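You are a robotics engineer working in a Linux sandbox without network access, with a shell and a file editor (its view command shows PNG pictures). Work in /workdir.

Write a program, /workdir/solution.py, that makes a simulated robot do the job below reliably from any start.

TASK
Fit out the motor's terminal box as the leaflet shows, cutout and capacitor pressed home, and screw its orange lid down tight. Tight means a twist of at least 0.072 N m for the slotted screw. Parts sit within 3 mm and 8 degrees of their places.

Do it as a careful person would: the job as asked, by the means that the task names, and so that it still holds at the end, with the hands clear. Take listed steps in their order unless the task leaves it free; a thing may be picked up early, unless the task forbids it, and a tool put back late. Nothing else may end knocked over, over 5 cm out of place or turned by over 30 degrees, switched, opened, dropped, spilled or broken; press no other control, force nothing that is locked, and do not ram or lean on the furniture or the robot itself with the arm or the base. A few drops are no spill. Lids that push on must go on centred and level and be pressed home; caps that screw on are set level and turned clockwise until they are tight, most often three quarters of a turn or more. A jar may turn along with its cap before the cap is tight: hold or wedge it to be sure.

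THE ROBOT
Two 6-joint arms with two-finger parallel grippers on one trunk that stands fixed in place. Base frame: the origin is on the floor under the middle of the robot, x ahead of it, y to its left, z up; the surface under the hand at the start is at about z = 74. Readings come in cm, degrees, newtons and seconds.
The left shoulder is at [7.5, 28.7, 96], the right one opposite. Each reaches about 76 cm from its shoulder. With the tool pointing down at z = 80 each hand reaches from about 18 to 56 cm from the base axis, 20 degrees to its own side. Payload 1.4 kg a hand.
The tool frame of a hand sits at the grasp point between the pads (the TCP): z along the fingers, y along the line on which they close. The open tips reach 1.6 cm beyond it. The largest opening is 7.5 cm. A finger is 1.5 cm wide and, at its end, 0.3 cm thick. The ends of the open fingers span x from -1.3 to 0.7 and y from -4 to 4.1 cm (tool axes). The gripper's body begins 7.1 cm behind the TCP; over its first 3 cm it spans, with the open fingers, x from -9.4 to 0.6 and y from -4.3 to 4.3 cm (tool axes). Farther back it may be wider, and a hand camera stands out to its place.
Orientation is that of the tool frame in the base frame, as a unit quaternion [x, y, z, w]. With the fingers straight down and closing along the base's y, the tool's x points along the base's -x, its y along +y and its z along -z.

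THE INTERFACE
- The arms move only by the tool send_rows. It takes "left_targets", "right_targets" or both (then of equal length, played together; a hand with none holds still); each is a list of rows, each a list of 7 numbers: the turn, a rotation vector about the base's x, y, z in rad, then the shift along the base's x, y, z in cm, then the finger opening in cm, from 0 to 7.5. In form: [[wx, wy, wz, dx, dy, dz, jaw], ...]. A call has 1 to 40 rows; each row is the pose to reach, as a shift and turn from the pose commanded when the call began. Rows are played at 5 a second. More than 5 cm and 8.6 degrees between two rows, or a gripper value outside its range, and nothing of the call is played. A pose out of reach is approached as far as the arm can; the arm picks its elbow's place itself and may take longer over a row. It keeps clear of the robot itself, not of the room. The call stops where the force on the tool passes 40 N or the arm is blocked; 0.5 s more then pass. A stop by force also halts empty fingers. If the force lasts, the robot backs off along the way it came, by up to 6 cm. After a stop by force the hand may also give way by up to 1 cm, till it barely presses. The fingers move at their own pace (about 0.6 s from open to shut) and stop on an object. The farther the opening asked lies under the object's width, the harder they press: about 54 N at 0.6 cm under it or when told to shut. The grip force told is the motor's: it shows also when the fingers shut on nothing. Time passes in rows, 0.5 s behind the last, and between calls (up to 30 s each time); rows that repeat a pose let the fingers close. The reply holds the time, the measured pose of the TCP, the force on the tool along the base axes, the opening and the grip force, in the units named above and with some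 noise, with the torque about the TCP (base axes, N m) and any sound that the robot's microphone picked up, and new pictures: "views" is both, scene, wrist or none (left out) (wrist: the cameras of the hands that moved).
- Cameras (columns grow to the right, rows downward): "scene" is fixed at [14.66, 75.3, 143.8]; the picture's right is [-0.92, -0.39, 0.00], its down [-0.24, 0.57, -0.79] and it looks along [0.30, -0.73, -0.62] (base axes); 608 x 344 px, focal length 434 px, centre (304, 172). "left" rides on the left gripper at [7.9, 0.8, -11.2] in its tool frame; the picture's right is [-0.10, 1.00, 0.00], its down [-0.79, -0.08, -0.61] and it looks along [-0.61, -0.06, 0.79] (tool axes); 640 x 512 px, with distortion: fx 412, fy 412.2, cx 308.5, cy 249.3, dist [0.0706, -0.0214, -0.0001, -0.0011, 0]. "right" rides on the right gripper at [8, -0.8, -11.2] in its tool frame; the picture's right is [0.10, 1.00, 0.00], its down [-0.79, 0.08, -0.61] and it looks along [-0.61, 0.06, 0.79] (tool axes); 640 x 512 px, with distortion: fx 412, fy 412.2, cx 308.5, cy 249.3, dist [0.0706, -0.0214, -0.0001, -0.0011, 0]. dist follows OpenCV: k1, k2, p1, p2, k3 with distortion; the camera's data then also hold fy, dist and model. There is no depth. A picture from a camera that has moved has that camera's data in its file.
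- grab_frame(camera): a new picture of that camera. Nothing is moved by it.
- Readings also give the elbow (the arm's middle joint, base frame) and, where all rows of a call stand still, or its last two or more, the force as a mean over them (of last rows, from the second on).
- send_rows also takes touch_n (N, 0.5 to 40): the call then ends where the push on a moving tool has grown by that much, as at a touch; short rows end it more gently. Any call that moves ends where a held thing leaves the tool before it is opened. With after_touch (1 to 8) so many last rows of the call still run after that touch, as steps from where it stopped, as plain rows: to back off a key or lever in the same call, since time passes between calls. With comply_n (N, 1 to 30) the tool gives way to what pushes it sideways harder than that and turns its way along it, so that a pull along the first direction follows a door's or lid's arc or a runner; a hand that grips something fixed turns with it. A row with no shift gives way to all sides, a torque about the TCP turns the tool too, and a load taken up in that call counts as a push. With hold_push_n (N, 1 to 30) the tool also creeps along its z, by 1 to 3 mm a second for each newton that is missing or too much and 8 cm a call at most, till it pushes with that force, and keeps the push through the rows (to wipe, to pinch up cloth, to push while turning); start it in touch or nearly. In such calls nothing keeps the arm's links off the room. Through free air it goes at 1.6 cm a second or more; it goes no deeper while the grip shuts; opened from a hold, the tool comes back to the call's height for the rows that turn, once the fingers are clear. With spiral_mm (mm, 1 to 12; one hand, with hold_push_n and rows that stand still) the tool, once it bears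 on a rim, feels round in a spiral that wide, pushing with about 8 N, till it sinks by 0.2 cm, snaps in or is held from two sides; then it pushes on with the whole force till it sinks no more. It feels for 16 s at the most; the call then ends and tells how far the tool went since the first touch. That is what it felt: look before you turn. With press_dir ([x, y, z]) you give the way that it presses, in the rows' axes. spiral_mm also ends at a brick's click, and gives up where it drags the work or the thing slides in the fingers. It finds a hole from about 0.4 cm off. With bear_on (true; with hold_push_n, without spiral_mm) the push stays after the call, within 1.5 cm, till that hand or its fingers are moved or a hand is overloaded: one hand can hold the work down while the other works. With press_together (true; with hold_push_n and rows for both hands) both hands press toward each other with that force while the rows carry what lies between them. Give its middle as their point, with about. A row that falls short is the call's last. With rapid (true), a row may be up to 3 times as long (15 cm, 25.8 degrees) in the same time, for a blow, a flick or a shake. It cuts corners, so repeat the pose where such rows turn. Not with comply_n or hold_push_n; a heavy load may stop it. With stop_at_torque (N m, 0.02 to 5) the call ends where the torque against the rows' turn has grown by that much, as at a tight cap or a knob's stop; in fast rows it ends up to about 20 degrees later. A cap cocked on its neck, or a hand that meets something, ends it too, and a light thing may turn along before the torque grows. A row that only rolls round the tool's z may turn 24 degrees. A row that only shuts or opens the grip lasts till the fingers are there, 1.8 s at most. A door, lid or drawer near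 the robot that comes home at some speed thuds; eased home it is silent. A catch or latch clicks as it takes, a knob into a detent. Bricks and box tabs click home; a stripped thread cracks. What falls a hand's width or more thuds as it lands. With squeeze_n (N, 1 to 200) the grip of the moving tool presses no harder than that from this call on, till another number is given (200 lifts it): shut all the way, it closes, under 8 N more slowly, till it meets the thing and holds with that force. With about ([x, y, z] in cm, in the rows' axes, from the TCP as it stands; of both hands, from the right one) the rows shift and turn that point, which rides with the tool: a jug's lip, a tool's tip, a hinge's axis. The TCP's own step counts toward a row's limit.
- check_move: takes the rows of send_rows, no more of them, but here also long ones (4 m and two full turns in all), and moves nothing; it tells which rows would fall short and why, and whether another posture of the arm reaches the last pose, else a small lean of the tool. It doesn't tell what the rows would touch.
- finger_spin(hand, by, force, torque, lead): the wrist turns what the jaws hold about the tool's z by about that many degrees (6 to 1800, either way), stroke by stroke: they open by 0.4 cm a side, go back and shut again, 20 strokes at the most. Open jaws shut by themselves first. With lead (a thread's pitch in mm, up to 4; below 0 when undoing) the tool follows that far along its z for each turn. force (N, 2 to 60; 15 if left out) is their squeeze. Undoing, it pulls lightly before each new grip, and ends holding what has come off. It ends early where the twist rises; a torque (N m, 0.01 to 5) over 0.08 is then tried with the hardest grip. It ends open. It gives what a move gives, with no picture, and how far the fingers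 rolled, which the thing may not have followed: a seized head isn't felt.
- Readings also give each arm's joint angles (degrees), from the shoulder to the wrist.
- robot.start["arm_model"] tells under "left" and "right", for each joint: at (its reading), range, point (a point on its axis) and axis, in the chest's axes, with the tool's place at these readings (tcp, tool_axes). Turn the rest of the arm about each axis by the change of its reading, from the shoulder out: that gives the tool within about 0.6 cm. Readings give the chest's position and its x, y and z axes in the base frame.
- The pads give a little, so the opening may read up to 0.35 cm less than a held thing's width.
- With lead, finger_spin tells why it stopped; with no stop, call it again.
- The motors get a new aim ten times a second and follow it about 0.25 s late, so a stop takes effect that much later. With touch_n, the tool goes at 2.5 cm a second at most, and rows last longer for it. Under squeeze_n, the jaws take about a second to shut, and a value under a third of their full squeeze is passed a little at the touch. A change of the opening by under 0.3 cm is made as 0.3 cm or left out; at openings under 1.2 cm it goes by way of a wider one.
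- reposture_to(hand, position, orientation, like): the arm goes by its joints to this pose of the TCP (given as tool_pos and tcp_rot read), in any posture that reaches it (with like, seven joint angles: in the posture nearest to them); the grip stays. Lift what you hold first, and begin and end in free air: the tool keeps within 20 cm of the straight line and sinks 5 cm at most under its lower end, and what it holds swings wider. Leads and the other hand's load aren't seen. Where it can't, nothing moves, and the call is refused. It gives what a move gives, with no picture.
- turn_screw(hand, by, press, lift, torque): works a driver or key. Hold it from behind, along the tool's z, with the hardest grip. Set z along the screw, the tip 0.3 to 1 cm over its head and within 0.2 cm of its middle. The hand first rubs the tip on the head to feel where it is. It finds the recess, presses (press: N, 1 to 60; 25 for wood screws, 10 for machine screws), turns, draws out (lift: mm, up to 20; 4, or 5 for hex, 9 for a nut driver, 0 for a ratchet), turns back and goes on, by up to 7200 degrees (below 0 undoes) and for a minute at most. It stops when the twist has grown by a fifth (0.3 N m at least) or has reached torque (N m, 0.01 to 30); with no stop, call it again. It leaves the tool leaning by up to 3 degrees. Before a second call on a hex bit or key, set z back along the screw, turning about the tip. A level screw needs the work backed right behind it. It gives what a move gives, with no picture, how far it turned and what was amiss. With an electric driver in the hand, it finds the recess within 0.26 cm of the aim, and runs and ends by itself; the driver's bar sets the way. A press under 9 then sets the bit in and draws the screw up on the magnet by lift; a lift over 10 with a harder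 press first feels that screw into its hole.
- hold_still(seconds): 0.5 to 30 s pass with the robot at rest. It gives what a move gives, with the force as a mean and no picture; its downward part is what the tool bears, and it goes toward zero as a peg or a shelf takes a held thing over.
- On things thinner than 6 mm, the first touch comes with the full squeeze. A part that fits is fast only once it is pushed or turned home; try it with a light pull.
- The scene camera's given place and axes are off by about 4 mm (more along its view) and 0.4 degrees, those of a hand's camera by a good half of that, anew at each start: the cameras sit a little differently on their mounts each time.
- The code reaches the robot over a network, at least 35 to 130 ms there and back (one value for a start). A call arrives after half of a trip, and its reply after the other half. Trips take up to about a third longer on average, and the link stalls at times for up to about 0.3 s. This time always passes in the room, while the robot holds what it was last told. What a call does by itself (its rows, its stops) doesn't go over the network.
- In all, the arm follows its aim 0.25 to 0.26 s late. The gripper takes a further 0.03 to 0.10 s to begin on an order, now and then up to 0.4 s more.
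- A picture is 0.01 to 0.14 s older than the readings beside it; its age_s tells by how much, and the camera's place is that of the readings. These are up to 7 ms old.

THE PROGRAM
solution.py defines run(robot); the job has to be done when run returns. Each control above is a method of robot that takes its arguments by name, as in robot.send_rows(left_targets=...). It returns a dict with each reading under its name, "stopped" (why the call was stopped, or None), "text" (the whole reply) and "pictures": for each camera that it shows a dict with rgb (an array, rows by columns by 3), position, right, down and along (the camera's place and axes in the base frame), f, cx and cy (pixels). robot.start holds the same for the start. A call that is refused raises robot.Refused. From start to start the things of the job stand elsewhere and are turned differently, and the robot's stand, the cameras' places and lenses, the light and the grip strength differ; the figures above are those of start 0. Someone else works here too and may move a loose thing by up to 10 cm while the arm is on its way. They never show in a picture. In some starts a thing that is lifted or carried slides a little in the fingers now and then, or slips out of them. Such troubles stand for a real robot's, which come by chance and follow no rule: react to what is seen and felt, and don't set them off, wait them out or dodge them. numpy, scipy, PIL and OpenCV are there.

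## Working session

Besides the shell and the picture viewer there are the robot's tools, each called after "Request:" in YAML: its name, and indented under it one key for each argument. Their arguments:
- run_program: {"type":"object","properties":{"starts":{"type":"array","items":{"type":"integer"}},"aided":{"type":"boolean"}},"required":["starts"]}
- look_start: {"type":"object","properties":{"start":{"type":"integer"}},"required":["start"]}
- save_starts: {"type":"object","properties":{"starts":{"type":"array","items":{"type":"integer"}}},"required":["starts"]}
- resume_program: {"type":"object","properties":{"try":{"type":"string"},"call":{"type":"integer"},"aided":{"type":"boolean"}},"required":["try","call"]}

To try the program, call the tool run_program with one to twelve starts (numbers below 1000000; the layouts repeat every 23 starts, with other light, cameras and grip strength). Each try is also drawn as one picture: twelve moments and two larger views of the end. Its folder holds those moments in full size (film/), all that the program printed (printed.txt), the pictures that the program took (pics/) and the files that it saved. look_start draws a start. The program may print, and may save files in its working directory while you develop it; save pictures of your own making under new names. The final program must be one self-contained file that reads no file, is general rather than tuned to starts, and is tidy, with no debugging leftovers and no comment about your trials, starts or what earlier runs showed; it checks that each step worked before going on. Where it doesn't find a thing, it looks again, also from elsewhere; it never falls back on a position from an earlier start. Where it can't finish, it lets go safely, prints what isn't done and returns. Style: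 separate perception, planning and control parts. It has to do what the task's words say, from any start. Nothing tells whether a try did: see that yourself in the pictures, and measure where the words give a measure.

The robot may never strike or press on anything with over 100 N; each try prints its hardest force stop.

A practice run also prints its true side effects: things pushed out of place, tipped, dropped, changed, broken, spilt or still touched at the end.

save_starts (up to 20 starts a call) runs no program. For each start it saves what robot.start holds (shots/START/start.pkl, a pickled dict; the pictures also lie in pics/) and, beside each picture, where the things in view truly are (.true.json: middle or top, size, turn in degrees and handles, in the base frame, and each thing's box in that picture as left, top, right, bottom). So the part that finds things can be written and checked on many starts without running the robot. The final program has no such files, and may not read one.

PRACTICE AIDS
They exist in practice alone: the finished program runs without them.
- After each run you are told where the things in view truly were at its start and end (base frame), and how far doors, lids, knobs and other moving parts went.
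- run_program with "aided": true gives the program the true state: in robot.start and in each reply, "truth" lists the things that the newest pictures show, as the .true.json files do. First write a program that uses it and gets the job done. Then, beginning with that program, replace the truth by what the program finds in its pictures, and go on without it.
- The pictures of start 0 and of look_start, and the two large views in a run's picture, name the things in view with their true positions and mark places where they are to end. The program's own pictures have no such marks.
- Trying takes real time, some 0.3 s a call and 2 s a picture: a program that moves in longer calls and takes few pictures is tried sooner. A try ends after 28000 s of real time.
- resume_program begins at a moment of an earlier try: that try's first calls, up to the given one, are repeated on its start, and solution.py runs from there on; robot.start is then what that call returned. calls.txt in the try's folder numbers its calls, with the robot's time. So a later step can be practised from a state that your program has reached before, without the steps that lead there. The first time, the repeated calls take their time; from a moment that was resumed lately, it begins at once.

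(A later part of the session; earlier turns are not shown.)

```bash
cd /workdir; ls; ls runs | tail -15; wc -l src/*.py solution.py; cat src/70_fitting.py
```

```text
dev
pics
runs
shots
solution.py
src
start0
tmp
tools
092_start205
092_start207
092_start208
093_start209
093_start210
093_start211
093_start212
093_start213
093_start214
093_start215
093_start216
093_start217
093_start218
093_start219
093_start220
   197 src/10_geometry.py
   198 src/20_shapes.py
   110 src/25_parts.py
   228 src/30_vision.py
   124 src/35_finding.py
   443 src/37_bench.py
   727 src/40_planning.py
   184 src/50_control.py
   273 src/60_job.py
   590 src/70_fitting.py
   224 src/80_steps.py
  3306 solution.py
  6604 total


class Load:
    """A part in a hand: its grip is its pose in the tool's frame."""

    def __init__(self, hand, part, grip, width):
        self.hand, self.part, self.grip, self.width = hand, part, grip, width

    def felt(self):
        return -0.36 < self.hand.opening - self.width < 0.25

    def like(self, grip):
        return angle_between(self.grip, grip) < 5 and np.linalg.norm((self.grip - grip)[:3, 3]) < 0.3

    def easiest(self, stations, space, nearer=0.0):
        """The station at which the part is best let go as it is held now, with the fingers allowed nearer to things."""
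        eased = [Station(s.pose, s.spare, s.rise, s.touch - nearer, s.delicate) for s in stations]
        return easiest_stop(eased, space, self.grip, self.width)

    def check(self, view, screens=(), least=2.0):
        """Makes sure that the part is still held; returns whether it has moved by more than least pixels."""
        fit = fit_held(view, self.part, self.grip, screens)
        if not self.felt() or fit.share < 0.45:
            raise Trouble(f"the {self.part.name} is not in the fingers as it should be")
        before = view.tool @ self.grip
        ends = np.array([self.part.low, self.part.high])
        moved = np.abs(view.project(ends, fit.pose) - view.project(ends, before)).max() > least
        if moved:
            self.grip = inverse(view.tool) @ fit.pose
        return moved


class Site:
    """The box, or the lid once it is on, as one arm's camera last saw it, with the parts that are in it."""

    def __init__(self, cell, hand):
        self.cell, self.hand, self.pose = cell, hand, cell.box
        self.shape = LID.shape if any(part is LID for part, _ in cell.placed) else BOX
        self.parts = [(part.shape, seat) for part, seat in cell.placed if self.shape is BOX or part is SCREW]

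    def screens(self):
        return [(shape, self.pose @ seat) for shape, seat in self.parts + [(self.shape, np.eye(4))]]

    def sight(self, held=()):
        """Takes a picture and fits the site's pose to it; held lists shapes and their grips."""
        return self.fit_to(self.hand.look(), held)

    def fit_to(self, view, held=(), wide=False):
        screens = self.screens()[:-1] + [(shape, view.tool @ grip) for shape, grip in held]
        known, tilt = self.pose, 0.7
        if self.shape is not BOX:
            known, tilt = frame(rz(heading(known[:3, 0])), known[:3, 3]), 0.5
            self.shape = closed_box(self.cell.lid_slip, *walls_in_view(view, known))
        self.fit = track_box(view, self.shape, known, belief((tilt, tilt, 0.7), 0.5), screens, wide)
        if self.fit.share < 0.45 or self.fit.count < 25:
            self.cell.astray = True
            raise Trouble("the box does not look as expected")
        self.pose = self.fit.pose
        if self.fit.share > 0.8 and self.fit.count > 90:
            self.cell.follow_box(self.pose)
        return view


class Approach:
    """A held part on its way to a seat. Offsets are those of its lowest point, in the site's axes. The part counts
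    as moved in the fingers from flicker pixels on, and what was felt of it is forgotten from creep cm on."""

    flicker, creep, spread, farther = 2.0, 0.0, 1.0, 0.0

    def __init__(self, load, site, station, space, rng):
        self.load, self.hand, self.site, self.station, self.space, self.rng = load, load.hand, site, station, space, rng
        self.seating, self.doubt, self.first_grip = SEATINGS[load.part], None, load.grip
        self.seat = shift(z=-self.seating.release) @ inverse(site.pose) @ station.pose

    def tool(self, offset):
        return self.site.pose @ shift(*offset) @ self.seat @ inverse(self.load.grip)

    def offset(self):
        foot = [self.load.part.low * Z]
        return (apply(inverse(self.site.pose) @ self.hand.pose @ self.load.grip, foot) - apply(self.seat, foot))[0]

    def sight(self):
        view = self.site.sight([(self.load.part.shape, self.load.grip)])
        before = self.offset()
        if not self.load.check(view, self.site.screens(), self.flicker if self.doubt else 2.0) and self.doubt:
            return
        if self.doubt and np.linalg.norm(self.offset() - before) < self.creep:
            self.doubt.seen_to_move(self.offset() - before)
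        else:
            sight = unit((view.tool @ self.load.grip - view.pose)[:3, 3]) @ self.site.pose[:3, :3]
            self.doubt = Doubt(sight, self.spread, self.farther, self.rng)
        if not (self.load.like(self.first_grip) or self.load.easiest([self.station], self.space, 0.3)):
            raise Trouble(f"the {self.load.part.name} has slid too far in the fingers")

    def first_aim(self):
        return np.zeros(3)

    def is_inside(self, aim):
        return (self.offset() - aim)[2] < self.seating.inside

    def work_in(self, command, height):
        """Pushes straight down on a part that is only part of the way in, and rocks it a little."""
        if height < self.seating.inside:
            return
        for newtons in (3, 6):
            here = self.offset()
            for sway in (0.25 * X, -0.25 * X, 0.25 * Y, -0.25 * Y, 0 * Z):
                self.hand.bear(self.tool(here + sway - 0.3 * Z), (self.site.pose @ self.seat)[:3, 3], newtons, 1)
            if self.offset()[2] < self.seating.inside - 0.25:
                break
        self.sight()

    def find_way_in(self, tries=30):
        """Touches down lightly till the part sinks past the height at which a miss is stopped, correcting the
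        command each time by a share of the miss that the camera saw. Returns the command for the seat."""
        seating, entry, doubt = self.seating, max(self.seating.ledges), None
        self.hand.reach(self.tool((0, 0, entry + 0.7)), 0.3)
        self.sight()
        for count in range(tries):
            if doubt is not self.doubt:
                aim = self.first_aim()
                doubt, command, since = self.doubt, self.tool(aim), count
            command[2, 3] = self.tool(aim)[2, 3]
            self.hand.dip(command, *((entry + 0.7, seating.trial) if count > since else (entry + 1, entry + 0.5)))
            self.sight()
            if (self.offset() - aim)[2] < entry - 0.2 and np.linalg.norm(self.offset()[:2]) < 0.5:
                self.work_in(command, (self.offset() - aim)[2])
            last, miss, inside = aim, self.offset() - aim, self.is_inside(aim)
            aside = np.linalg.norm(miss[:2])
            if inside and aside < 0.5 and abs(miss[1]) < seating.slack * (1 + count / 10):
                return command
            if not inside and count > since and doubt is self.doubt:
                if aside < 0.7:
                    self.doubt.stopped_at(self.offset(), seating.ledges)
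                aim, miss = self.doubt.aim(), miss * min(1.0, 0.5 / aside)
            command[:3, 3] += self.site.pose[:3, :3] @ (aim - last - max(0.4, 1 / (1 + 0.4 * (count - since))) * miss)
            since += count == since < 3 and aside > 1.0
        raise Trouble(f"the {self.load.part.name} does not go in")

    def lower(self, command):
        """Lowers the part that has found its way in, and pushes on it."""
        if self.seating.push:
            heights = np.arange(self.seating.trial, -0.1, -0.3)
            self.hand.follow([self.hand.arm.solve(shift(z=z) @ command) for z in (*heights, -0.1)])
        for newtons in np.arange(3, self.seating.push + 1, 3):
            if not self.hand.snapped:
                self.hand.bear(shift(z=-0.1) @ command, (self.site.pose @ self.seat)[:3, 3], newtons)
        self.hand.ease()

    def go_in(self):
        self.sight()
        self.lower(self.find_way_in())


class HeldTooDeep(Trouble):
    """A screw does not stand out far enough from the fingertips."""


class Threading(Approach):
    """A screw on its way through the lid into the box. The pictures don't tell its height well, so that is felt,
    and it is let go only when it stands in the thread."""

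    flicker, creep, spread, farther = 4.0, 0.25, 1.7, 0.12
    groundings, leeway = 0, 0.0

    def first_aim(self):
        """Touches the lid beside the hole; anew if the screw may have slid into that."""
        beside = 0.4 * np.sign(self.seat[:3, 3]) * (1, 1, 0)
        command = self.tool(beside)
        self.hand.dip(command, SHANK_LENGTH + 1, SHANK_LENGTH + 0.5)
        self.sight()
        for _ in range(3):
            command[:2, 3] -= self.site.pose[:2, :2] @ (self.offset() - beside)[:2]
            self.hand.dip(command, SHANK_LENGTH + 0.7, self.seating.trial - 0.1)
            self.sight()
            self.doubt.stopped_at(self.offset(), self.seating.ledges)
            if np.linalg.norm(self.offset()[:2]) > 0.33:
                break
        return self.doubt.aim()

    def chances(self):
        """How likely it is that the screw is past the box's rim, and that it is down in the thread."""
        levels = SHANK_LENGTH - LID_PLATE - 0.08, SCREW_STANDS + 0.14 + self.leeway
        return [self.doubt.chance_below(self.offset()[2], level) for level in levels]

    def is_inside(self, aim):
        """Whether the screw is surely past the box's rim, or likely so with the fingertips down on the lid. It
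        has to reach the thread, too: a screw that is let go above that may jump out."""
        past, down = self.chances()
        grounded = lowest_point(inverse(self.site.pose) @ self.hand.pose, self.hand.opening) < LID_PLATE + 0.1
        inside = past > (0.4 if grounded else 0.9)
        self.groundings += grounded and not inside
        if self.groundings > 2 or inside and down < 0.4:
            raise HeldTooDeep("the fingertips meet the lid before the screw is in")
        return inside

    def work_in(self, command, height):
        """Lowers the screw, and commands it farther down where the joints' friction holds the arm back."""
        for beyond in (0.0, 0.35, 0.7):
            self.hand.follow([self.hand.arm.solve(shift(z=z - beyond) @ command) for z in (0.35, 0.2, 0.0, 0.0)])
            self.sight()
            past, down = self.chances()
            if past < 0.3 or down > 0.8:
                break


class Covering(Approach):
    """The lid on its way onto the box. It hides the box, which is therefore sighted from beside it."""

    def lookouts(self):
        """Offsets at which the box is in sight: on both sides of it where the arm can get there."""
        asides = [(x, 0) for x in (-5.5, 5.5, -4, 4)] + [(x, y) for x in (-4, 4) for y in (-2, 2)] + [(-3, 0), (3, 0)]
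        offsets = np.array([(x, y, self.seating.above) for x, y in asides])
        tools = np.array([self.tool(offset) for offset in offsets])
        cost = sum(self.space.work_cost(shift(z=z) @ tools, self.load.width) for z in (0, 1))
        if not np.isfinite(cost).any():
            raise Trouble("the box cannot be seen past the lid")
        return offsets[np.isfinite(cost)][:2]

    def aim_from(self, lookouts):
        poses = []
        for offset in lookouts:
            self.hand.reach(self.tool(offset + Z))
            self.hand.dip(self.tool(offset), 1, 0)
            self.sight()
            poses.append(self.site.pose)
        self.site.pose = poses[0] @ from_twist(twist(inverse(poses[0]) @ poses[-1]) / 2)
        self.hand.reach(self.tool(self.seating.above * Z))

    def hover(self):
        """The command that brings the lid right over the box, as it lies in the fingers after that."""
        for _ in range(4):
            command = self.hand.land(self.tool(0 * Z), 1.7, 0.9)
            if not self.load.check(self.hand.look()):
                return command
        raise Trouble("the lid keeps sliding in the fingers")

    def set_on(self, command):
        """Lowers the lid till its lips are between the walls, and a little to one side if they land on these.
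        If they seem to land too high, the lid is that much farther from the camera. Returns whether it went on."""
        asides, aim, landings = itertools.cycle((0.1, -0.1, 0.2, -0.2, 0.0)), 0.0, []
        for count in range(11):
            self.hand.dip(command, 1.5, self.seating.trial)
            too_high = max(np.median(landings) - LID_LIP - 0.05, 0) if len(landings) > 1 else 0
            x, y, z = self.offset() - too_high * self.doubt.sight / self.doubt.sight[2]
            inside = z < self.seating.inside + 0.006 * count
            landings += [] if inside else [z + too_high]
            if inside and abs(y) < self.seating.slack * (1 + count / 3):
                return True
            if not inside and count % 2 and self.load.check(self.hand.look(), least=4.0):
                break
            aim, gain = x if inside else next(asides) if abs(x - aim) < 0.06 else aim, max(0.7 - 0.1 * count, 0.4)
            command = shift(*self.site.pose[:3, :3] @ (0.7 * (aim - x), -gain * y, 0)) @ command
        self.hand.reach(shift(z=self.seating.above) @ self.hand.pose, 0.3)
        return False

    def go_in(self):
        for _ in range(3):
            self.load.check(self.hand.look())
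            self.aim_from(self.lookouts())
            if self.set_on(self.hover()):
                return
        raise Trouble("the lid does not go onto the box")


class Driver:
    """Turns one screw home with the fingertips, stroke by stroke."""

    def __init__(self, site, tools):
        self.site, self.hand, self.tools, self.seated = site, site.hand, tools, False
        self.commands, self.sure, self.press, self.overrun = None, 0, STROKE_PRESS, 5

    def depth(self):
        """How far under the lid's face the fingertips are commanded: a seated head gives them less to hold."""
        return max(self.press, FIRM_PRESS * self.seated)

    def miss(self):
        """How far the fingertips are from where a stroke begins."""
        return (apply(self.hand.pose, [TIP_Z * Z]) - apply(self.site.pose @ self.tools[0], [TIP_Z * Z]))[0]

    def take_hold(self):
        """Comes down around the head and shuts the fingers on it; the camera checks the first landings."""
        hand = self.hand
        for count in range(8):
            hand.dip(self.commands[0], STROKE_LIFT, -self.depth())
            if self.sure < 2 or np.linalg.norm(self.miss()[:2]) > 0.15:
                self.site.sight()
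                miss = self.miss()
                self.commands[:, :2, 3] -= (0.8 if count == self.sure == 0 else 0.5) * miss[:2]
                self.commands[:, 2, 3] = (self.site.pose @ self.tools)[:, 2, 3]
< truncated lines 329-349 >
...  screw gets all that the pads can give. Returns the degrees turned till then, whether the twist grew, and
        whether the head stayed between the fingers."""
        hand, resisted = self.hand, False
        self.take_hold()
        postures = hand.arm.solve(shift(z=-self.depth()) @ self.commands)

        def reached():
            return int(np.argmin(np.linalg.norm(postures - hand.posture, axis=1)))

        try:
            hand.follow([*postures[1:], postures[-1]], stop_at_torque=torque)
        except Stopped as stop:
            resisted, self.sure = "torque" in str(stop), min(self.sure, 1)
        free = reached()
        if resisted and hand.opening > 0.6:
            with contextlib.suppress(Stopped):
                hand.follow(postures[free : free + self.overrun + 1])
            self.overrun = max(self.overrun - (hand.opening < 0.6), 2)
        step, held = reached(), hand.opening > 0.6
        self.let_go(step)
        hand.follow(hand.arm.solve(shift(z=STROKE_LIFT) @ self.commands[[step, *range(step, -1, -1)]]))
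        return STROKE_STEP * free * held, resisted and held, held

    def tighten(self, free_run):
        """Strokes till the twist has stopped three of them in a row; returns whether it came to that. For the degrees
        that the screw should run freely, it takes more twist to stop a stroke, lest the arm's friction do it."""
        self.site.sight()
        self.commands, self.seated, total, stops = self.site.pose @ self.tools, not free_run, 0, 0
        while total < 1.2 * free_run + 450 and stops < 3:
            turned, resisted, held = self.stroke(TIGHT_TORQUE if self.seated else 1.6 * TIGHT_TORQUE)
            total += max(turned, 30)
            stops = stops + 1 if resisted and turned < 45 else 0 if held else min(stops, 1)
            self.seated = resisted or not held or total > free_run
        return stops == 3


class Fitter(Workcell):
    """Takes the parts from the bench and puts them into their places."""

    def __init__(self, robot):
        super().__init__(robot)
        self.aimed, self.raked = None, []
        self.depths, self.manner, self.balks = collections.defaultdict(float), None, 0

    def grip_deeper(self, by):
        """Changes how far the fingertips go past a screw's head when they come as they did last time."""
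        self.depths[self.manner] = np.clip(self.depths[self.manner] + by, -0.3, 0.3)

    def touch_down(self, hand, thing, move):
        """Sets the open fingertips on the bench, which tells how far away that is, and then around a thing: the
        nearer to their lowest corner, the less they have to keep clear of the place that it goes to. If they land
        on something beside it, they are opened less."""
        lean = (thing.pose @ move.tool)[2, 0]
        self.manner = hand.name, lean > 0
        depth = 0.17 * (lean > 0) + (-0.05 if move.final else 0.19) + self.depths[self.manner]
        grasp = move.tool @ shift(x=2 * lean * depth)
        command, bench = thing.pose @ grasp, np.inf
        beyond = np.clip(2 * hand.arm.softness(command) - 0.3, 0.5, 1.2)
        for count in range(7):
            hand.dip(command, 1.5, -beyond - 0.2 * (count == 0))
            level = lowest_point(hand.pose, hand.opening)
            hovering, bench = level > bench + 0.12, min(level, bench + 0.12)
            thing.pose = pose = find_at_fingertips(hand.look(), thing, bench)
            miss = (pose @ grasp - hand.pose)[:2, 3]
            if level > PERCHED and hand.jaw > move.width + 1.0:
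                hand.set_jaw(hand.jaw - 0.35)
            elif hovering and beyond < 1.4:
                beyond += 0.3
            elif np.hypot(*miss @ rz(heading(hand.pose[:3, 1]))[:2, :2] * (0.45, 1)) < 0.1 + 0.025 * count:
                return
            command = frame((pose @ grasp)[:3, :3], (*(command[:2, 3] + miss / (1 + 0.3 * count)), (pose @ grasp)[2, 3]))
        raise Trouble(f"the fingers do not get around the {thing.part.name}")

    def pick(self, thing, move):
        hand, part = self.hands[move.hand], thing.part
        self.travel(hand, hand.arm.solve(shift(z=BENCH_RISE) @ thing.pose @ move.tool), move.opening)
        pose = find_again(mask_out(hand.look(), self.touching(thing)), thing)
        if pose is None:
            if thing.on_box():
                self.lose(thing)
            raise Trouble(f"the {part.name} is no longer where it was")
        thing.pose = pose
        hand.misses.append(pose @ move.tool)
        if part is SCREW:
            self.touch_down(hand, thing, move)
        else:
            hand.settle(shift(z=0.8) @ pose @ move.tool, (0.1, 0.1, 0.3), 3)
            hand.reach(pose @ move.tool, 0.3)
        self.load = self.pinch_askew(hand, thing, move) if move.askew else self.grip_squarely(hand, thing, move)
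        by_an_edge = part is SCREW and hand.opening < 0.735 and self.depths[self.manner] < 0.2
        if by_an_edge or not self.load.felt():
            if part is SCREW:
                self.grip_deeper(0.12)
            self.let_go(BENCH_RISE, BENCH_SPARE)
            raise Trouble(f"the fingers did not close on the {part.name} as they should")
        hand.misses.pop()
        self.loose = [t for t in self.loose if t is not thing and (t.part is not part or part is SCREW)]
        hand.reach(shift(z=BENCH_RISE) @ hand.pose)
        hand.rest()
        if not move.askew:
            self.load.check(hand.look(), least=0.0)

    def grip_squarely(self, hand, thing, move):
        grip = move.grip.copy()
        grip[[0, 2], 3] = (inverse(hand.pose) @ thing.pose)[[0, 2], 3]
        hand.set_jaw(0)
        return Load(hand, thing.part, grip, move.width)

    def pinch_askew(self, hand, thing, move):
        """Shuts the jaws while the tool sinks, so that the lower finger stays down."""
        posture = hand.arm.solve(shift(z=-move.sink - 0.3 * (thing.part is not LID)) @ hand.pose)
        hand.jaw = (hand.jaw + move.width) / 2
        hand.send([hand.command + posture - hand.posture], 0.2)
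        hand.set_jaw(0)
        return Load(hand, thing.part, move.grip, max(hand.opening, 0.7))

    def rake(self, thing, move):
        """Sets the fingertips down behind a part, or on its far edge, and draws it along the bench."""
        hand = self.hands[move.hand]
        self.travel(hand, hand.arm.solve(shift(z=RAKE_RISE) @ thing.pose @ move.tool), move.opening)
        seen = find_again(hand.look(), thing)
        start = (thing.pose if seen is None else frame(thing.pose[:3, :3], seen[:3, 3])) @ move.tool
        hand.settle(shift(z=0.7) @ start, (0.1, 0.1, 0.3), 3)
        hand.reach(shift(z=-0.5) @ start, 0.3)
        self.raked.append((thing.pose[:3, 3], unit(move.stroke)))
        thing.pose = shift(*move.stroke - 0.7 * unit(move.stroke)) @ thing.pose
        hand.reach(shift(*move.stroke - 0.5 * Z) @ start, 0.15)
        hand.reach(shift(*move.stroke + RAKE_RISE * Z) @ start, 0.3)
        hand.rest()

    def let_go(self, rise, spare):
        hand, width = self.load.hand, max(self.load.width, self.load.hand.opening)
        hand.set_jaw(width + spare)
        self.load = None
        hand.reach(shift(z=rise) @ hand.pose, 0.3)
        hand.rest()

    def free_stop(self):
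        """The station on the bench at which the held part is set down most easily."""
        load, space = self.load, self.space(self.load.hand)
        stops = bench_stops(load.part, {0} | set().union(*load.part.detours), space, self.clutter, self.box)
        tight = [Station(stop.pose, 0.5, stop.rise, -0.3) for stop in stops]
        for options in (stops, tight, [any_way_up(stop, load.part, load.grip, load.width) for stop in stops]):
            stop = load.easiest(options, space)
            if stop:
                return stop
        raise Missing(f"there is no room to set the {load.part.name} down")

    def put_down(self, station=None):
        """Sets the held part down on the bench: at this station if the part lies well in the fingers for that."""
        load, hand = self.load, self.load.hand
        for _ in range(3):
            station, grip = station or self.free_stop(), load.grip
            self.travel(hand, hand.arm.solve(shift(z=station.rise) @ station.pose @ inverse(grip)))
            if hand.opening < EMPTY:
                raise Trouble(f"the {load.part.name} has slipped out of the fingers")
            load.width = load.width if load.felt() else hand.opening
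            with contextlib.suppress(Trouble):
                load.check(hand.look())
            if load.like(grip) or load.easiest([station], self.space(hand), 0.4):
                break
            station = None
        else:
            raise Trouble(f"the {load.part.name} keeps sliding in the fingers")
        hand.reach(shift(z=-0.7) @ station.pose @ inverse(load.grip), 0.15)
        hand.ease()
        rest = int(np.argmax([rest[2, :3] @ station.pose[2, :3] for rest in load.part.rests]))
        self.loose.append(Thing(load.part, rest, hand.pose @ load.grip))
        self.aimed = None
        self.let_go(station.rise, station.spare)

    def insert(self, station):
        """Sets the held part into its seat and lets go. The site and the seat that it aims at are kept."""
        hand, kind = self.load.hand, {LID: Covering, SCREW: Threading}.get(self.load.part, Approach)
        approach = kind(self.load, Site(self, hand), station, self.space(hand), self.rng)
        self.travel(hand, hand.arm.solve(approach.tool(approach.seating.above * Z)))
        self.aimed = approach.site, approach.seat
        for either in self.hands.values():
            either.snapped = False
        try:
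            approach.leeway = 0.05 * self.balks
            approach.go_in()
        except HeldTooDeep:
            self.grip_deeper(-0.12)
            self.balks += 1
            raise
        self.balks = 0
        self.let_go(station.rise, station.spare)

    def poise(self, place, newtons, opening, yaws):
        """Brings the fingertips over a place in the box's frame. Returns the hand, the tool's pose with them at
        the place, and where that is."""
        plan = plan_press([self.space(hand) for hand in self.usable], self.box @ shift(*place), newtons, opening, yaws)
        if plan is None:
            raise Missing("the fingertips cannot get to it")
        hand, tool = self.hands[plan[0]], inverse(self.box) @ plan[1]
        site = Site(self, hand)
        self.travel(hand, hand.arm.solve(shift(z=3) @ self.box @ tool), opening)
        site.sight()
        hand.settle(shift(z=0.9) @ site.pose @ tool, (0.08, 0.08, 0.2), 3)
        return hand, site.pose @ tool, apply(site.pose, [place])[0]

    def centre_capacitor(self, seat):
        """Slides the capacitor along its clips by shutting the fingers lightly on its two ends."""
        hand, tool, _ = self.poise(seat[:3, 3] + 0.7 * Z, 0, FULL_OPENING, (0, 180))
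        hand.settle(tool, (0.15, 0.06, 0.15), 3)
        hand.set_jaw(2 * CAPACITOR.high[1] - 0.2, 5)
        hand.set_jaw(FULL_OPENING)
        hand.reach(shift(z=3) @ tool, 0.3)

    def press_home(self, part, seat):
        """Presses on a part's top with the fingertips, harder and harder till it is heard to snap."""
        opening, sunk = (1.4, 0.25) if part is CAPACITOR else (0.0, 0.0)
        yaws = [yaw for yaw in range(0, 360, 10) if not opening or abs(wrap(yaw - 90, 180)) <= 30]
        hand, tool, top = self.poise(seat[:3, 3] + (part.high - sunk) * Z, HARDEST_PRESS, opening, yaws)
        hand.reach(shift(z=-0.25) @ tool, 0.15)
        with contextlib.suppress(Stopped):
            hand.press(shift(z=-0.25) @ tool, top)
        hand.follow([hand.arm.solve(tool)], 0.5)
        hand.reach(shift(z=3) @ tool, 0.3)

    def goals(self, part, seats):
        """The stations at which a part is let go over these seats."""
        seating, (spare, touch) = SEATINGS[part], {LID: (1.2, 0.1), SCREW: (0.7, 0.0)}.get(part, (0.5, 0.1))
        rise = seating.above - seating.release
        return [Station(self.box @ shift(z=seating.release) @ seat, spare, rise, touch, part is SCREW) for seat in seats]

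    def plan(self, thing, goals):
        """The first move that brings a loose part towards one of the goals, or None."""
        part, spaces = thing.part, [self.space(hand, thing) for hand in self.usable]
        if part is SCREW and thing.rest:
            return plan_topple(thing, spaces, self.clutter, self.rng)
        stops = functools.partial(bench_stops, part, part.detours[thing.rest], spaces[0], self.clutter, self.box)
        moves = plan_moves(part, on_bench(part, thing.pose), goals, stops, spaces)
        move = moves[0] if moves else plan_fetch(thing, stops(), spaces, self.rng)
        drifts = [way for place, way in self.raked if np.linalg.norm(place - thing.pose[:3, 3]) < 6][-1:]
        return move if move and not move.doubtful() else plan_rake(thing, spaces, self.clutter, self.rng, drifts) or move

    def next_move(self, thing, goals):
        """Plans a move. Where there is no sure one, more looks clear the map, and then its margins are cut."""
        views, move = [], None
        for count, self.clutter.slack in enumerate((0.0, 0.0, 0.7, 1.5)):
            if count:
                views.append(self.look_at(thing.pose[:3, 3], 25, views))
                self.study(views[-1:])
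            move = self.plan(thing, goals) or move
            if move and not move.doubtful():
                break
        if move is None:
            raise Missing(f"the {thing.part.name} lies where it cannot be gripped")
        return move

    def target(self, move, goals):
        """The station that a move can end at, given how the part truly lies in the fingers; or None."""
        if self.load.like(move.grip):
            return move.target
        stations, nearer = (goals, 0.12) if move.final else ([move.target], 0.4)
        return self.load.easiest(stations, self.space(self.load.hand), nearer)

    def recover(self):
        """After trouble: lifts the hand clear and, if it still holds a part, sets that down on the bench."""
        for hand in self.out:
            with contextlib.suppress(Stopped):
                if not self.load and hand.jaw < hand.opening - 0.3:
                    hand.set_jaw(hand.opening + 0.8)
                if hand.opening < hand.jaw - 0.5 and hand.opening < 1.5:
                    hand.set_jaw(0)
                hand.lead = np.zeros(6)
                hand.reach(shift(z=np.clip(RIM_Z + 5 - hand.pose[2, 3], 0, 3)) @ hand.pose, 0.3)
                hand.rest()
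        if self.load and self.load.hand.opening >= EMPTY:
            self.put_down()
        elif self.load:
            self.lost.append(self.load.hand.pose[:3, 3])
            self.load = None
        views = []
        while self.astray and len(views) < 3:
            views.append(self.look_at(self.box[:3, 3], 26, views, steepest=35))
            with contextlib.suppress(Trouble):
                Site(self, self.hands[views[-1].hand]).fit_to(views[-1], wide=True)
```

```bash
cd /workdir; ls runs/093_start213 runs/093_start219; cat runs/093_start213/printed.txt | head -80; echo ------; cat runs/093_start219/printed.txt | head -60
```

```text
runs/093_start213:
calls.txt
film.png
printed.txt
solution.py

runs/093_start219:
calls.txt
film.png
printed.txt
solution.py
Trying again: the screw is no longer where it was.
Trying again: the fingers do not get around the screw.
Trying again: the fingers did not close on the screw as they should.
Trying again: the fingers did not close on the screw as they should.
Trying again: the fingers did not close on the screw as they should.
Trying again: stopped in row 1 (left hand): the held thing left the tool; the commanded pose is now the measured one.
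The box is fitted out and its lid is screwed down.
------
Trying again: the terminal block is no longer where it was.
Trying again: the fingers did not close on the screw as they should.
Trying again: the fingers did not close on the screw as they should.
Trying again: the fingertips meet the lid before the screw is in.
Trying again: the fingertips meet the lid before the screw is in.
Trying again: stopped in row 1 (left hand): the held thing left the tool; the commanded pose is now the measured one.
Trying again: stopped in row 1 (left hand): the held thing left the tool; the commanded pose is now the measured one.
Trying again: stopped in row 1 (left hand): the held thing left the tool; the commanded pose is now the measured one.
Trying again: stopped in row 1 (left hand): the held thing left the tool; the commanded pose is now the measured one.
Could not tighten the screw in hole 4: stopped in row 1 (left hand): the held thing left the tool; the commanded pose is now the measured one.
Not done: tighten the screw in hole 4.
```

View /workdir/runs/093_start213/film.png

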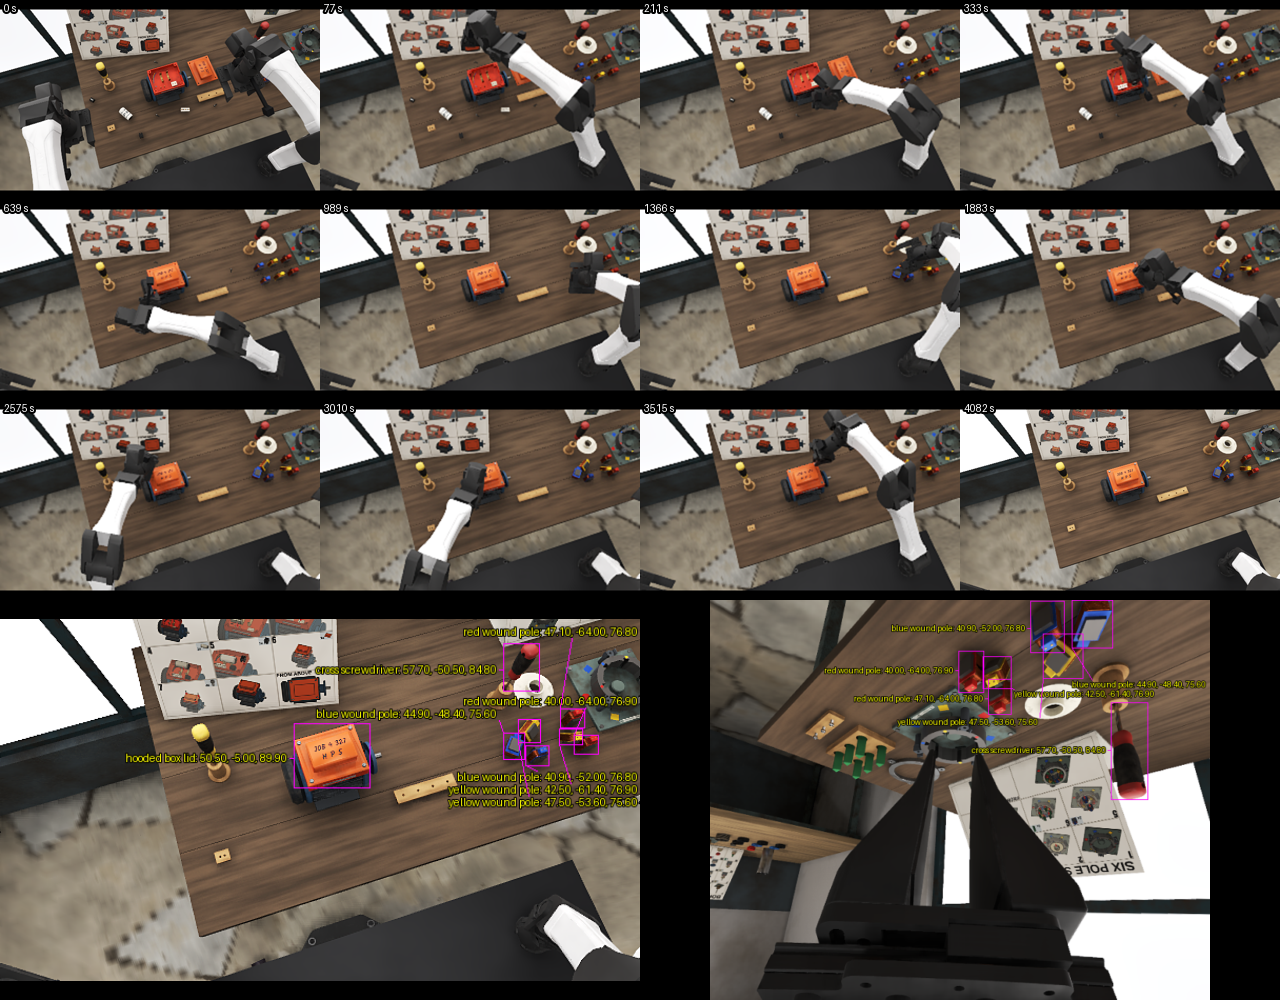

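```bash
cd /workdir; sed -n 262,312p src/70_fitting.py; cat src/50_control.py
```

```text
                return
        raise Trouble("the lid does not go onto the box")


class Driver:
    """Turns one screw home with the fingertips, stroke by stroke."""

    def __init__(self, site, tools):
        self.site, self.hand, self.tools, self.seated = site, site.hand, tools, False
        self.commands, self.sure, self.press, self.overrun = None, 0, STROKE_PRESS, 5

    def depth(self):
        """How far under the lid's face the fingertips are commanded: a seated head gives them less to hold."""
        return max(self.press, FIRM_PRESS * self.seated)

    def miss(self):
        """How far the fingertips are from where a stroke begins."""
        return (apply(self.hand.pose, [TIP_Z * Z]) - apply(self.site.pose @ self.tools[0], [TIP_Z * Z]))[0]

    def take_hold(self):
        """Comes down around the head and shuts the fingers on it; the camera checks the first landings."""
        hand = self.hand
        for count in range(8):
            hand.dip(self.commands[0], STROKE_LIFT, -self.depth())
            if self.sure < 2 or np.linalg.norm(self.miss()[:2]) > 0.15:
                self.site.sight()
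                miss = self.miss()
                self.commands[:, :2, 3] -= (0.8 if count == self.sure == 0 else 0.5) * miss[:2]
                self.commands[:, 2, 3] = (self.site.pose @ self.tools)[:, 2, 3]
                self.sure = self.sure + 1 if np.linalg.norm(miss[:2]) < 0.12 else 0
                if np.linalg.norm(miss[:2]) > 0.2 + 0.02 * count:
                    continue
                if miss[2] > 0.25 and self.press < 0.6:
                    self.press += 0.1
            hand.set_jaw(0)
            if 0.6 < hand.opening < 1.1:
                return
            self.sure = 0
            self.let_go(0)
        raise Trouble("a screw's head cannot be gripped")

    def let_go(self, step):
        """Opens the fingers at a step of the stroke. Shut ones rise first, lest they wedge between head and hood."""
        if self.hand.opening < 0.6:
            self.hand.follow([self.hand.arm.solve(shift(z=STROKE_LIFT) @ self.commands[step])] * 3)
        self.hand.set_jaw(STROKE_OPENING)

    def stroke(self, torque):
        """One turn and the way back. Where the twist grows by this torque, the turn goes on a little, so that the
        screw gets all that the pads can give. Returns the degrees turned till then, whether the twist grew, and
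        whether the head stayed between the fingers."""


# ======================================================================================
# Control of one arm. Poses and postures are true ones: the readings corrected by the calibration.
# ======================================================================================

PLAY, STRAIGHTEST_ELBOW, MOST_GIVE = np.radians([1.1, 28.0, 10.0])
HARDEST_PRESS, EMPTY = 30, 0.25


class Trouble(Exception):
    """A step went wrong in a way that looking again and starting over may mend."""


class Stopped(Trouble):
    """The robot ended a call early."""


class Missing(Trouble):
    """A part was not found, or something else is wrong that starting over will not mend."""


class Hand:
    def __init__(self, robot, name):
        self.robot, self.name = robot, name
        self.told, self.arm, self.mount, self.wood = Arm(name), Arm(name), CAMERA_MOUNT[name], None
        self.snapped, self.anchored, self.misses = False, True, []
        self.take(robot.start)
        self.command, self.lead = self.read.copy(), np.zeros(6)
        self.jaw = float(np.clip(self.opening, 0, FULL_OPENING))

    def take(self, reply):
        """Fuses the rounded joint angles and the rounded tool pose of a reply."""
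        name, side = self.name, 1 if self.name == "left" else -1
        angles = np.radians(reply[name + "_joint angles"])[[0, 1, 3, 4, 5, 6]]
        joints = (angles - (0, 0, 0, 0, np.pi / 2, 0)) * (-side, 1, 1, 1, side, side)
        tool = frame(Rotation.from_quat(reply[name + "_tcp_rot"]).as_matrix(), reply[name + "_tool_pos"])
        model = self.told.forward(joints)
        miss = np.r_[log_rot(tool[:3, :3] @ model[:3, :3].T), tool[:3, 3] - model[:3, 3], np.zeros(6)]
        scale = np.r_[[1e-3] * 3, [7e-3] * 3, [6e-4] * 6]
        rows = np.vstack([self.told.jacobian(joints), np.eye(6)]) / scale[:, None]
        self.read = joints + np.linalg.lstsq(rows, miss / scale, rcond=None)[0]
        self.opening, self.force = reply[name + "_opening"], np.array(reply[name + "_force"])
        self.reply = reply

    @property
    def posture(self):
        return self.read + self.arm.error(self.read)

    @property
    def pose(self):
        return self.arm.forward(self.posture)

    def play(self, commands, jaws, **options):
        """Plays one row for each command (joint angles as they are read)."""
        origin, tools = self.told.forward(self.command), self.told.forward(np.array(commands))
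        rows = np.c_[log_rot(tools[:, :3, :3] @ origin[:3, :3].T), tools[:, :3, 3] - origin[:3, 3], jaws]
        try:
            self.take(self.robot.send_rows(**{self.name + "_targets": rows.tolist()}, **options))
        except self.robot.Refused as refusal:
            raise Stopped(f"a move was refused ({refusal})") from refusal
        self.command, self.jaw = commands[-1], jaws[-1]
        self.snapped |= "snap" in self.reply["text"] or "click" in self.reply["text"]
        if self.reply["stopped"] or "out of reach" in self.reply["text"]:
            reason = self.reply["stopped"] or f"a pose was out of the {self.name} arm's reach"
            self.anchor()
            raise Stopped(reason)

    def anchor(self):
        """Commands the pose that is read. Rows count from the commanded pose, which a stop leaves unknown."""
        self.command, self.lead, self.anchored = self.read.copy(), np.zeros(6), False
        tool = self.told.forward(self.command)
        pose = {"position": tool[:3, 3].tolist(), "orientation": Rotation.from_matrix(tool[:3, :3]).as_quat().tolist()}
        with contextlib.suppress(self.robot.Refused):
            self.take(self.robot.reposture_to(hand=self.name, like=list(self.reply[self.name + "_joint angles"]), **pose))
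            self.anchored = not self.reply["stopped"]

    def send(self, commands, pace=1.0, **options):
        """Goes through commands, split into rows of a length that the robot takes. The elbow is kept bent, as a
        stretched arm neither keeps its course nor reads forces well."""
        rows, last = [], self.command
        for command in commands:
            command = command + max(STRAIGHTEST_ELBOW - command[2], 0) * np.array([0, -0.5, 1, -0.5, 0, 0])
            probe = self.told.forward(last + (command - last) * np.linspace(0, 1, 9)[:, None])
            length = np.linalg.norm(np.diff(probe[:, :3, 3], axis=0), axis=1).max() * 8 / 3.5
            turn = max(angle_between(probe[:-1], probe[1:]).max() * 8 / 8.0, np.degrees(np.abs(command - last).max()) / 9.0)
            count = int(max(length, turn) / pace) + 1
            rows += [last + (command - last) * k / count for k in range(1, count + 1)]
            last = command
        for first in range(0, len(rows), 20):
            self.play(rows[first : first + 20], [self.jaw] * len(rows[first : first + 20]), **options)

    def rest(self, rows=2):
        self.send([self.command] * rows)

    def follow(self, postures, pace=1.0, **options):
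        self.send([q - self.arm.error(q - self.arm.offsets) + self.lead for q in postures], pace, **options)

    def reach(self, pose, pace=0.5, **options):
        """Goes straight to a pose."""
        here = self.pose
        turn, way = log_rot(pose[:3, :3] @ here[:3, :3].T), pose[:3, 3] - here[:3, 3]
        count = int(max(np.linalg.norm(way) / 3.0, np.degrees(np.linalg.norm(turn)) / 6.0) / pace) + 1
        shares = np.arange(1, count + 1) / count
        poses = np.array([frame(exp_rot(s * turn) @ here[:3, :3], here[:3, 3] + s * way) for s in shares])
        self.follow(self.arm.solve(poses), **options)

    def settle(self, pose, tolerance=(0.08, 0.08, 0.2), tries=4, point=(0, 0, TIP_Z)):
        """Goes to a pose in free air and corrects the command till the arm has come to rest close to it."""
        goal = self.arm.solve(pose)
        for _ in range(tries):
            self.reach(pose)
            miss = (apply(pose, [point]) - apply(self.pose, [point]))[0]
            if np.all(np.abs(miss) < tolerance) and angle_between(pose, self.pose) < 1.0:
                return True
            self.lead = np.clip(self.lead + 0.7 * (goal - self.posture), -0.08, 0.08)
        return False

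    def dip(self, pose, high, low):
        """Rises to one height over a pose and comes straight down to another. Every joint comes in from the same
        side each time, so that friction and play shift the landing by the same amount."""
        line = self.arm.solve(np.array([shift(z=z) @ pose for z in np.linspace(high, low, int((high - low) / 0.25) + 2)]))
        way = (line[0] - line[-1]) / (high - low)
        aside = np.where(way > 0, 1, -1) * np.maximum(PLAY - 0.7 * np.abs(way), 0) * (1, 0.3, 0, 0, 1, 1)
        self.lead = np.zeros(6)
        self.follow([line[0], line[0] + aside, line[0] + aside, line[0] + 0.3 * aside, line[0], *line, line[-1]])

    def land(self, pose, high, low, tries=6):
        """Dips over a pose till the readings say that the tool is right above it; returns the pose commanded."""
        command = pose
        for count in range(tries):
            self.dip(command, high, low)
            miss = twist(inverse(self.pose) @ shift(z=low) @ pose)
            if np.linalg.norm(miss * (6, 6, 6, 1, 1, 0.4)) < 0.05 + 0.015 * count:
                break
            command = command @ from_twist(miss / (1 + 0.3 * count))
        return command

    def bear(self, pose, point, newtons, rows=2):
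        """Pushes straight down at a point: each joint is commanded on by as much as it gives under that load.
        Returns False if it has to push less hard, as the robot would take the arm for blocked."""
        posture = self.arm.solve(pose)
        give = self.arm.give(posture, point, newtons)
        excess = max(np.abs(give).max() / MOST_GIVE, 1.0)
        self.follow([posture + give / excess] * rows, 0.5)
        return excess == 1.0

    def press(self, pose, point):
        """Pushes down harder and harder till something snaps: as far as it can by the joints' give, and from there
        on by letting the robot creep."""
        bearing = True
        for newtons in (*range(4, HARDEST_PRESS, 3), *[HARDEST_PRESS] * 5):
            if self.snapped:
                break
            if bearing:
                bearing = self.bear(pose, point, newtons) and newtons < 24
            else:
                self.play([self.command] * 8, [self.jaw] * 8, hold_push_n=newtons, press_dir=[0, 0, -1])
                self.anchored = False
        if not self.anchored:
            self.anchor()

    def ease(self):
        """Takes back whatever the arm presses with."""
        self.lead = np.zeros(6)
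        self.follow([self.posture], 0.5)

    def set_jaw(self, opening, squeeze=200):
        self.jaw = float(np.clip(opening, 0, FULL_OPENING))
        self.send([self.command], squeeze_n=squeeze)

    def look(self):
        view = View(self.robot.grab_frame(camera=self.name)["pictures"][self.name])
        view.read = self.told.solve(view.pose @ inverse(CAMERA_MOUNT[self.name]))
        view.hand, view.opening = self.name, self.opening
        return self.place(view)

    def place(self, view):
        """Gives one of this hand's views the camera pose that the present calibration implies."""
        view.tool = self.arm.forward(view.read + self.arm.error(view.read))
        view.pose, view.wood = view.tool @ self.mount, self.wood
        view.blind = view.paint(finger_shape(view.opening, np.vstack([FINGER, FINGER_ROOT[1:]])), view.tool, 3)
        view.blind[BODY_ROW:] = True
        return view
```

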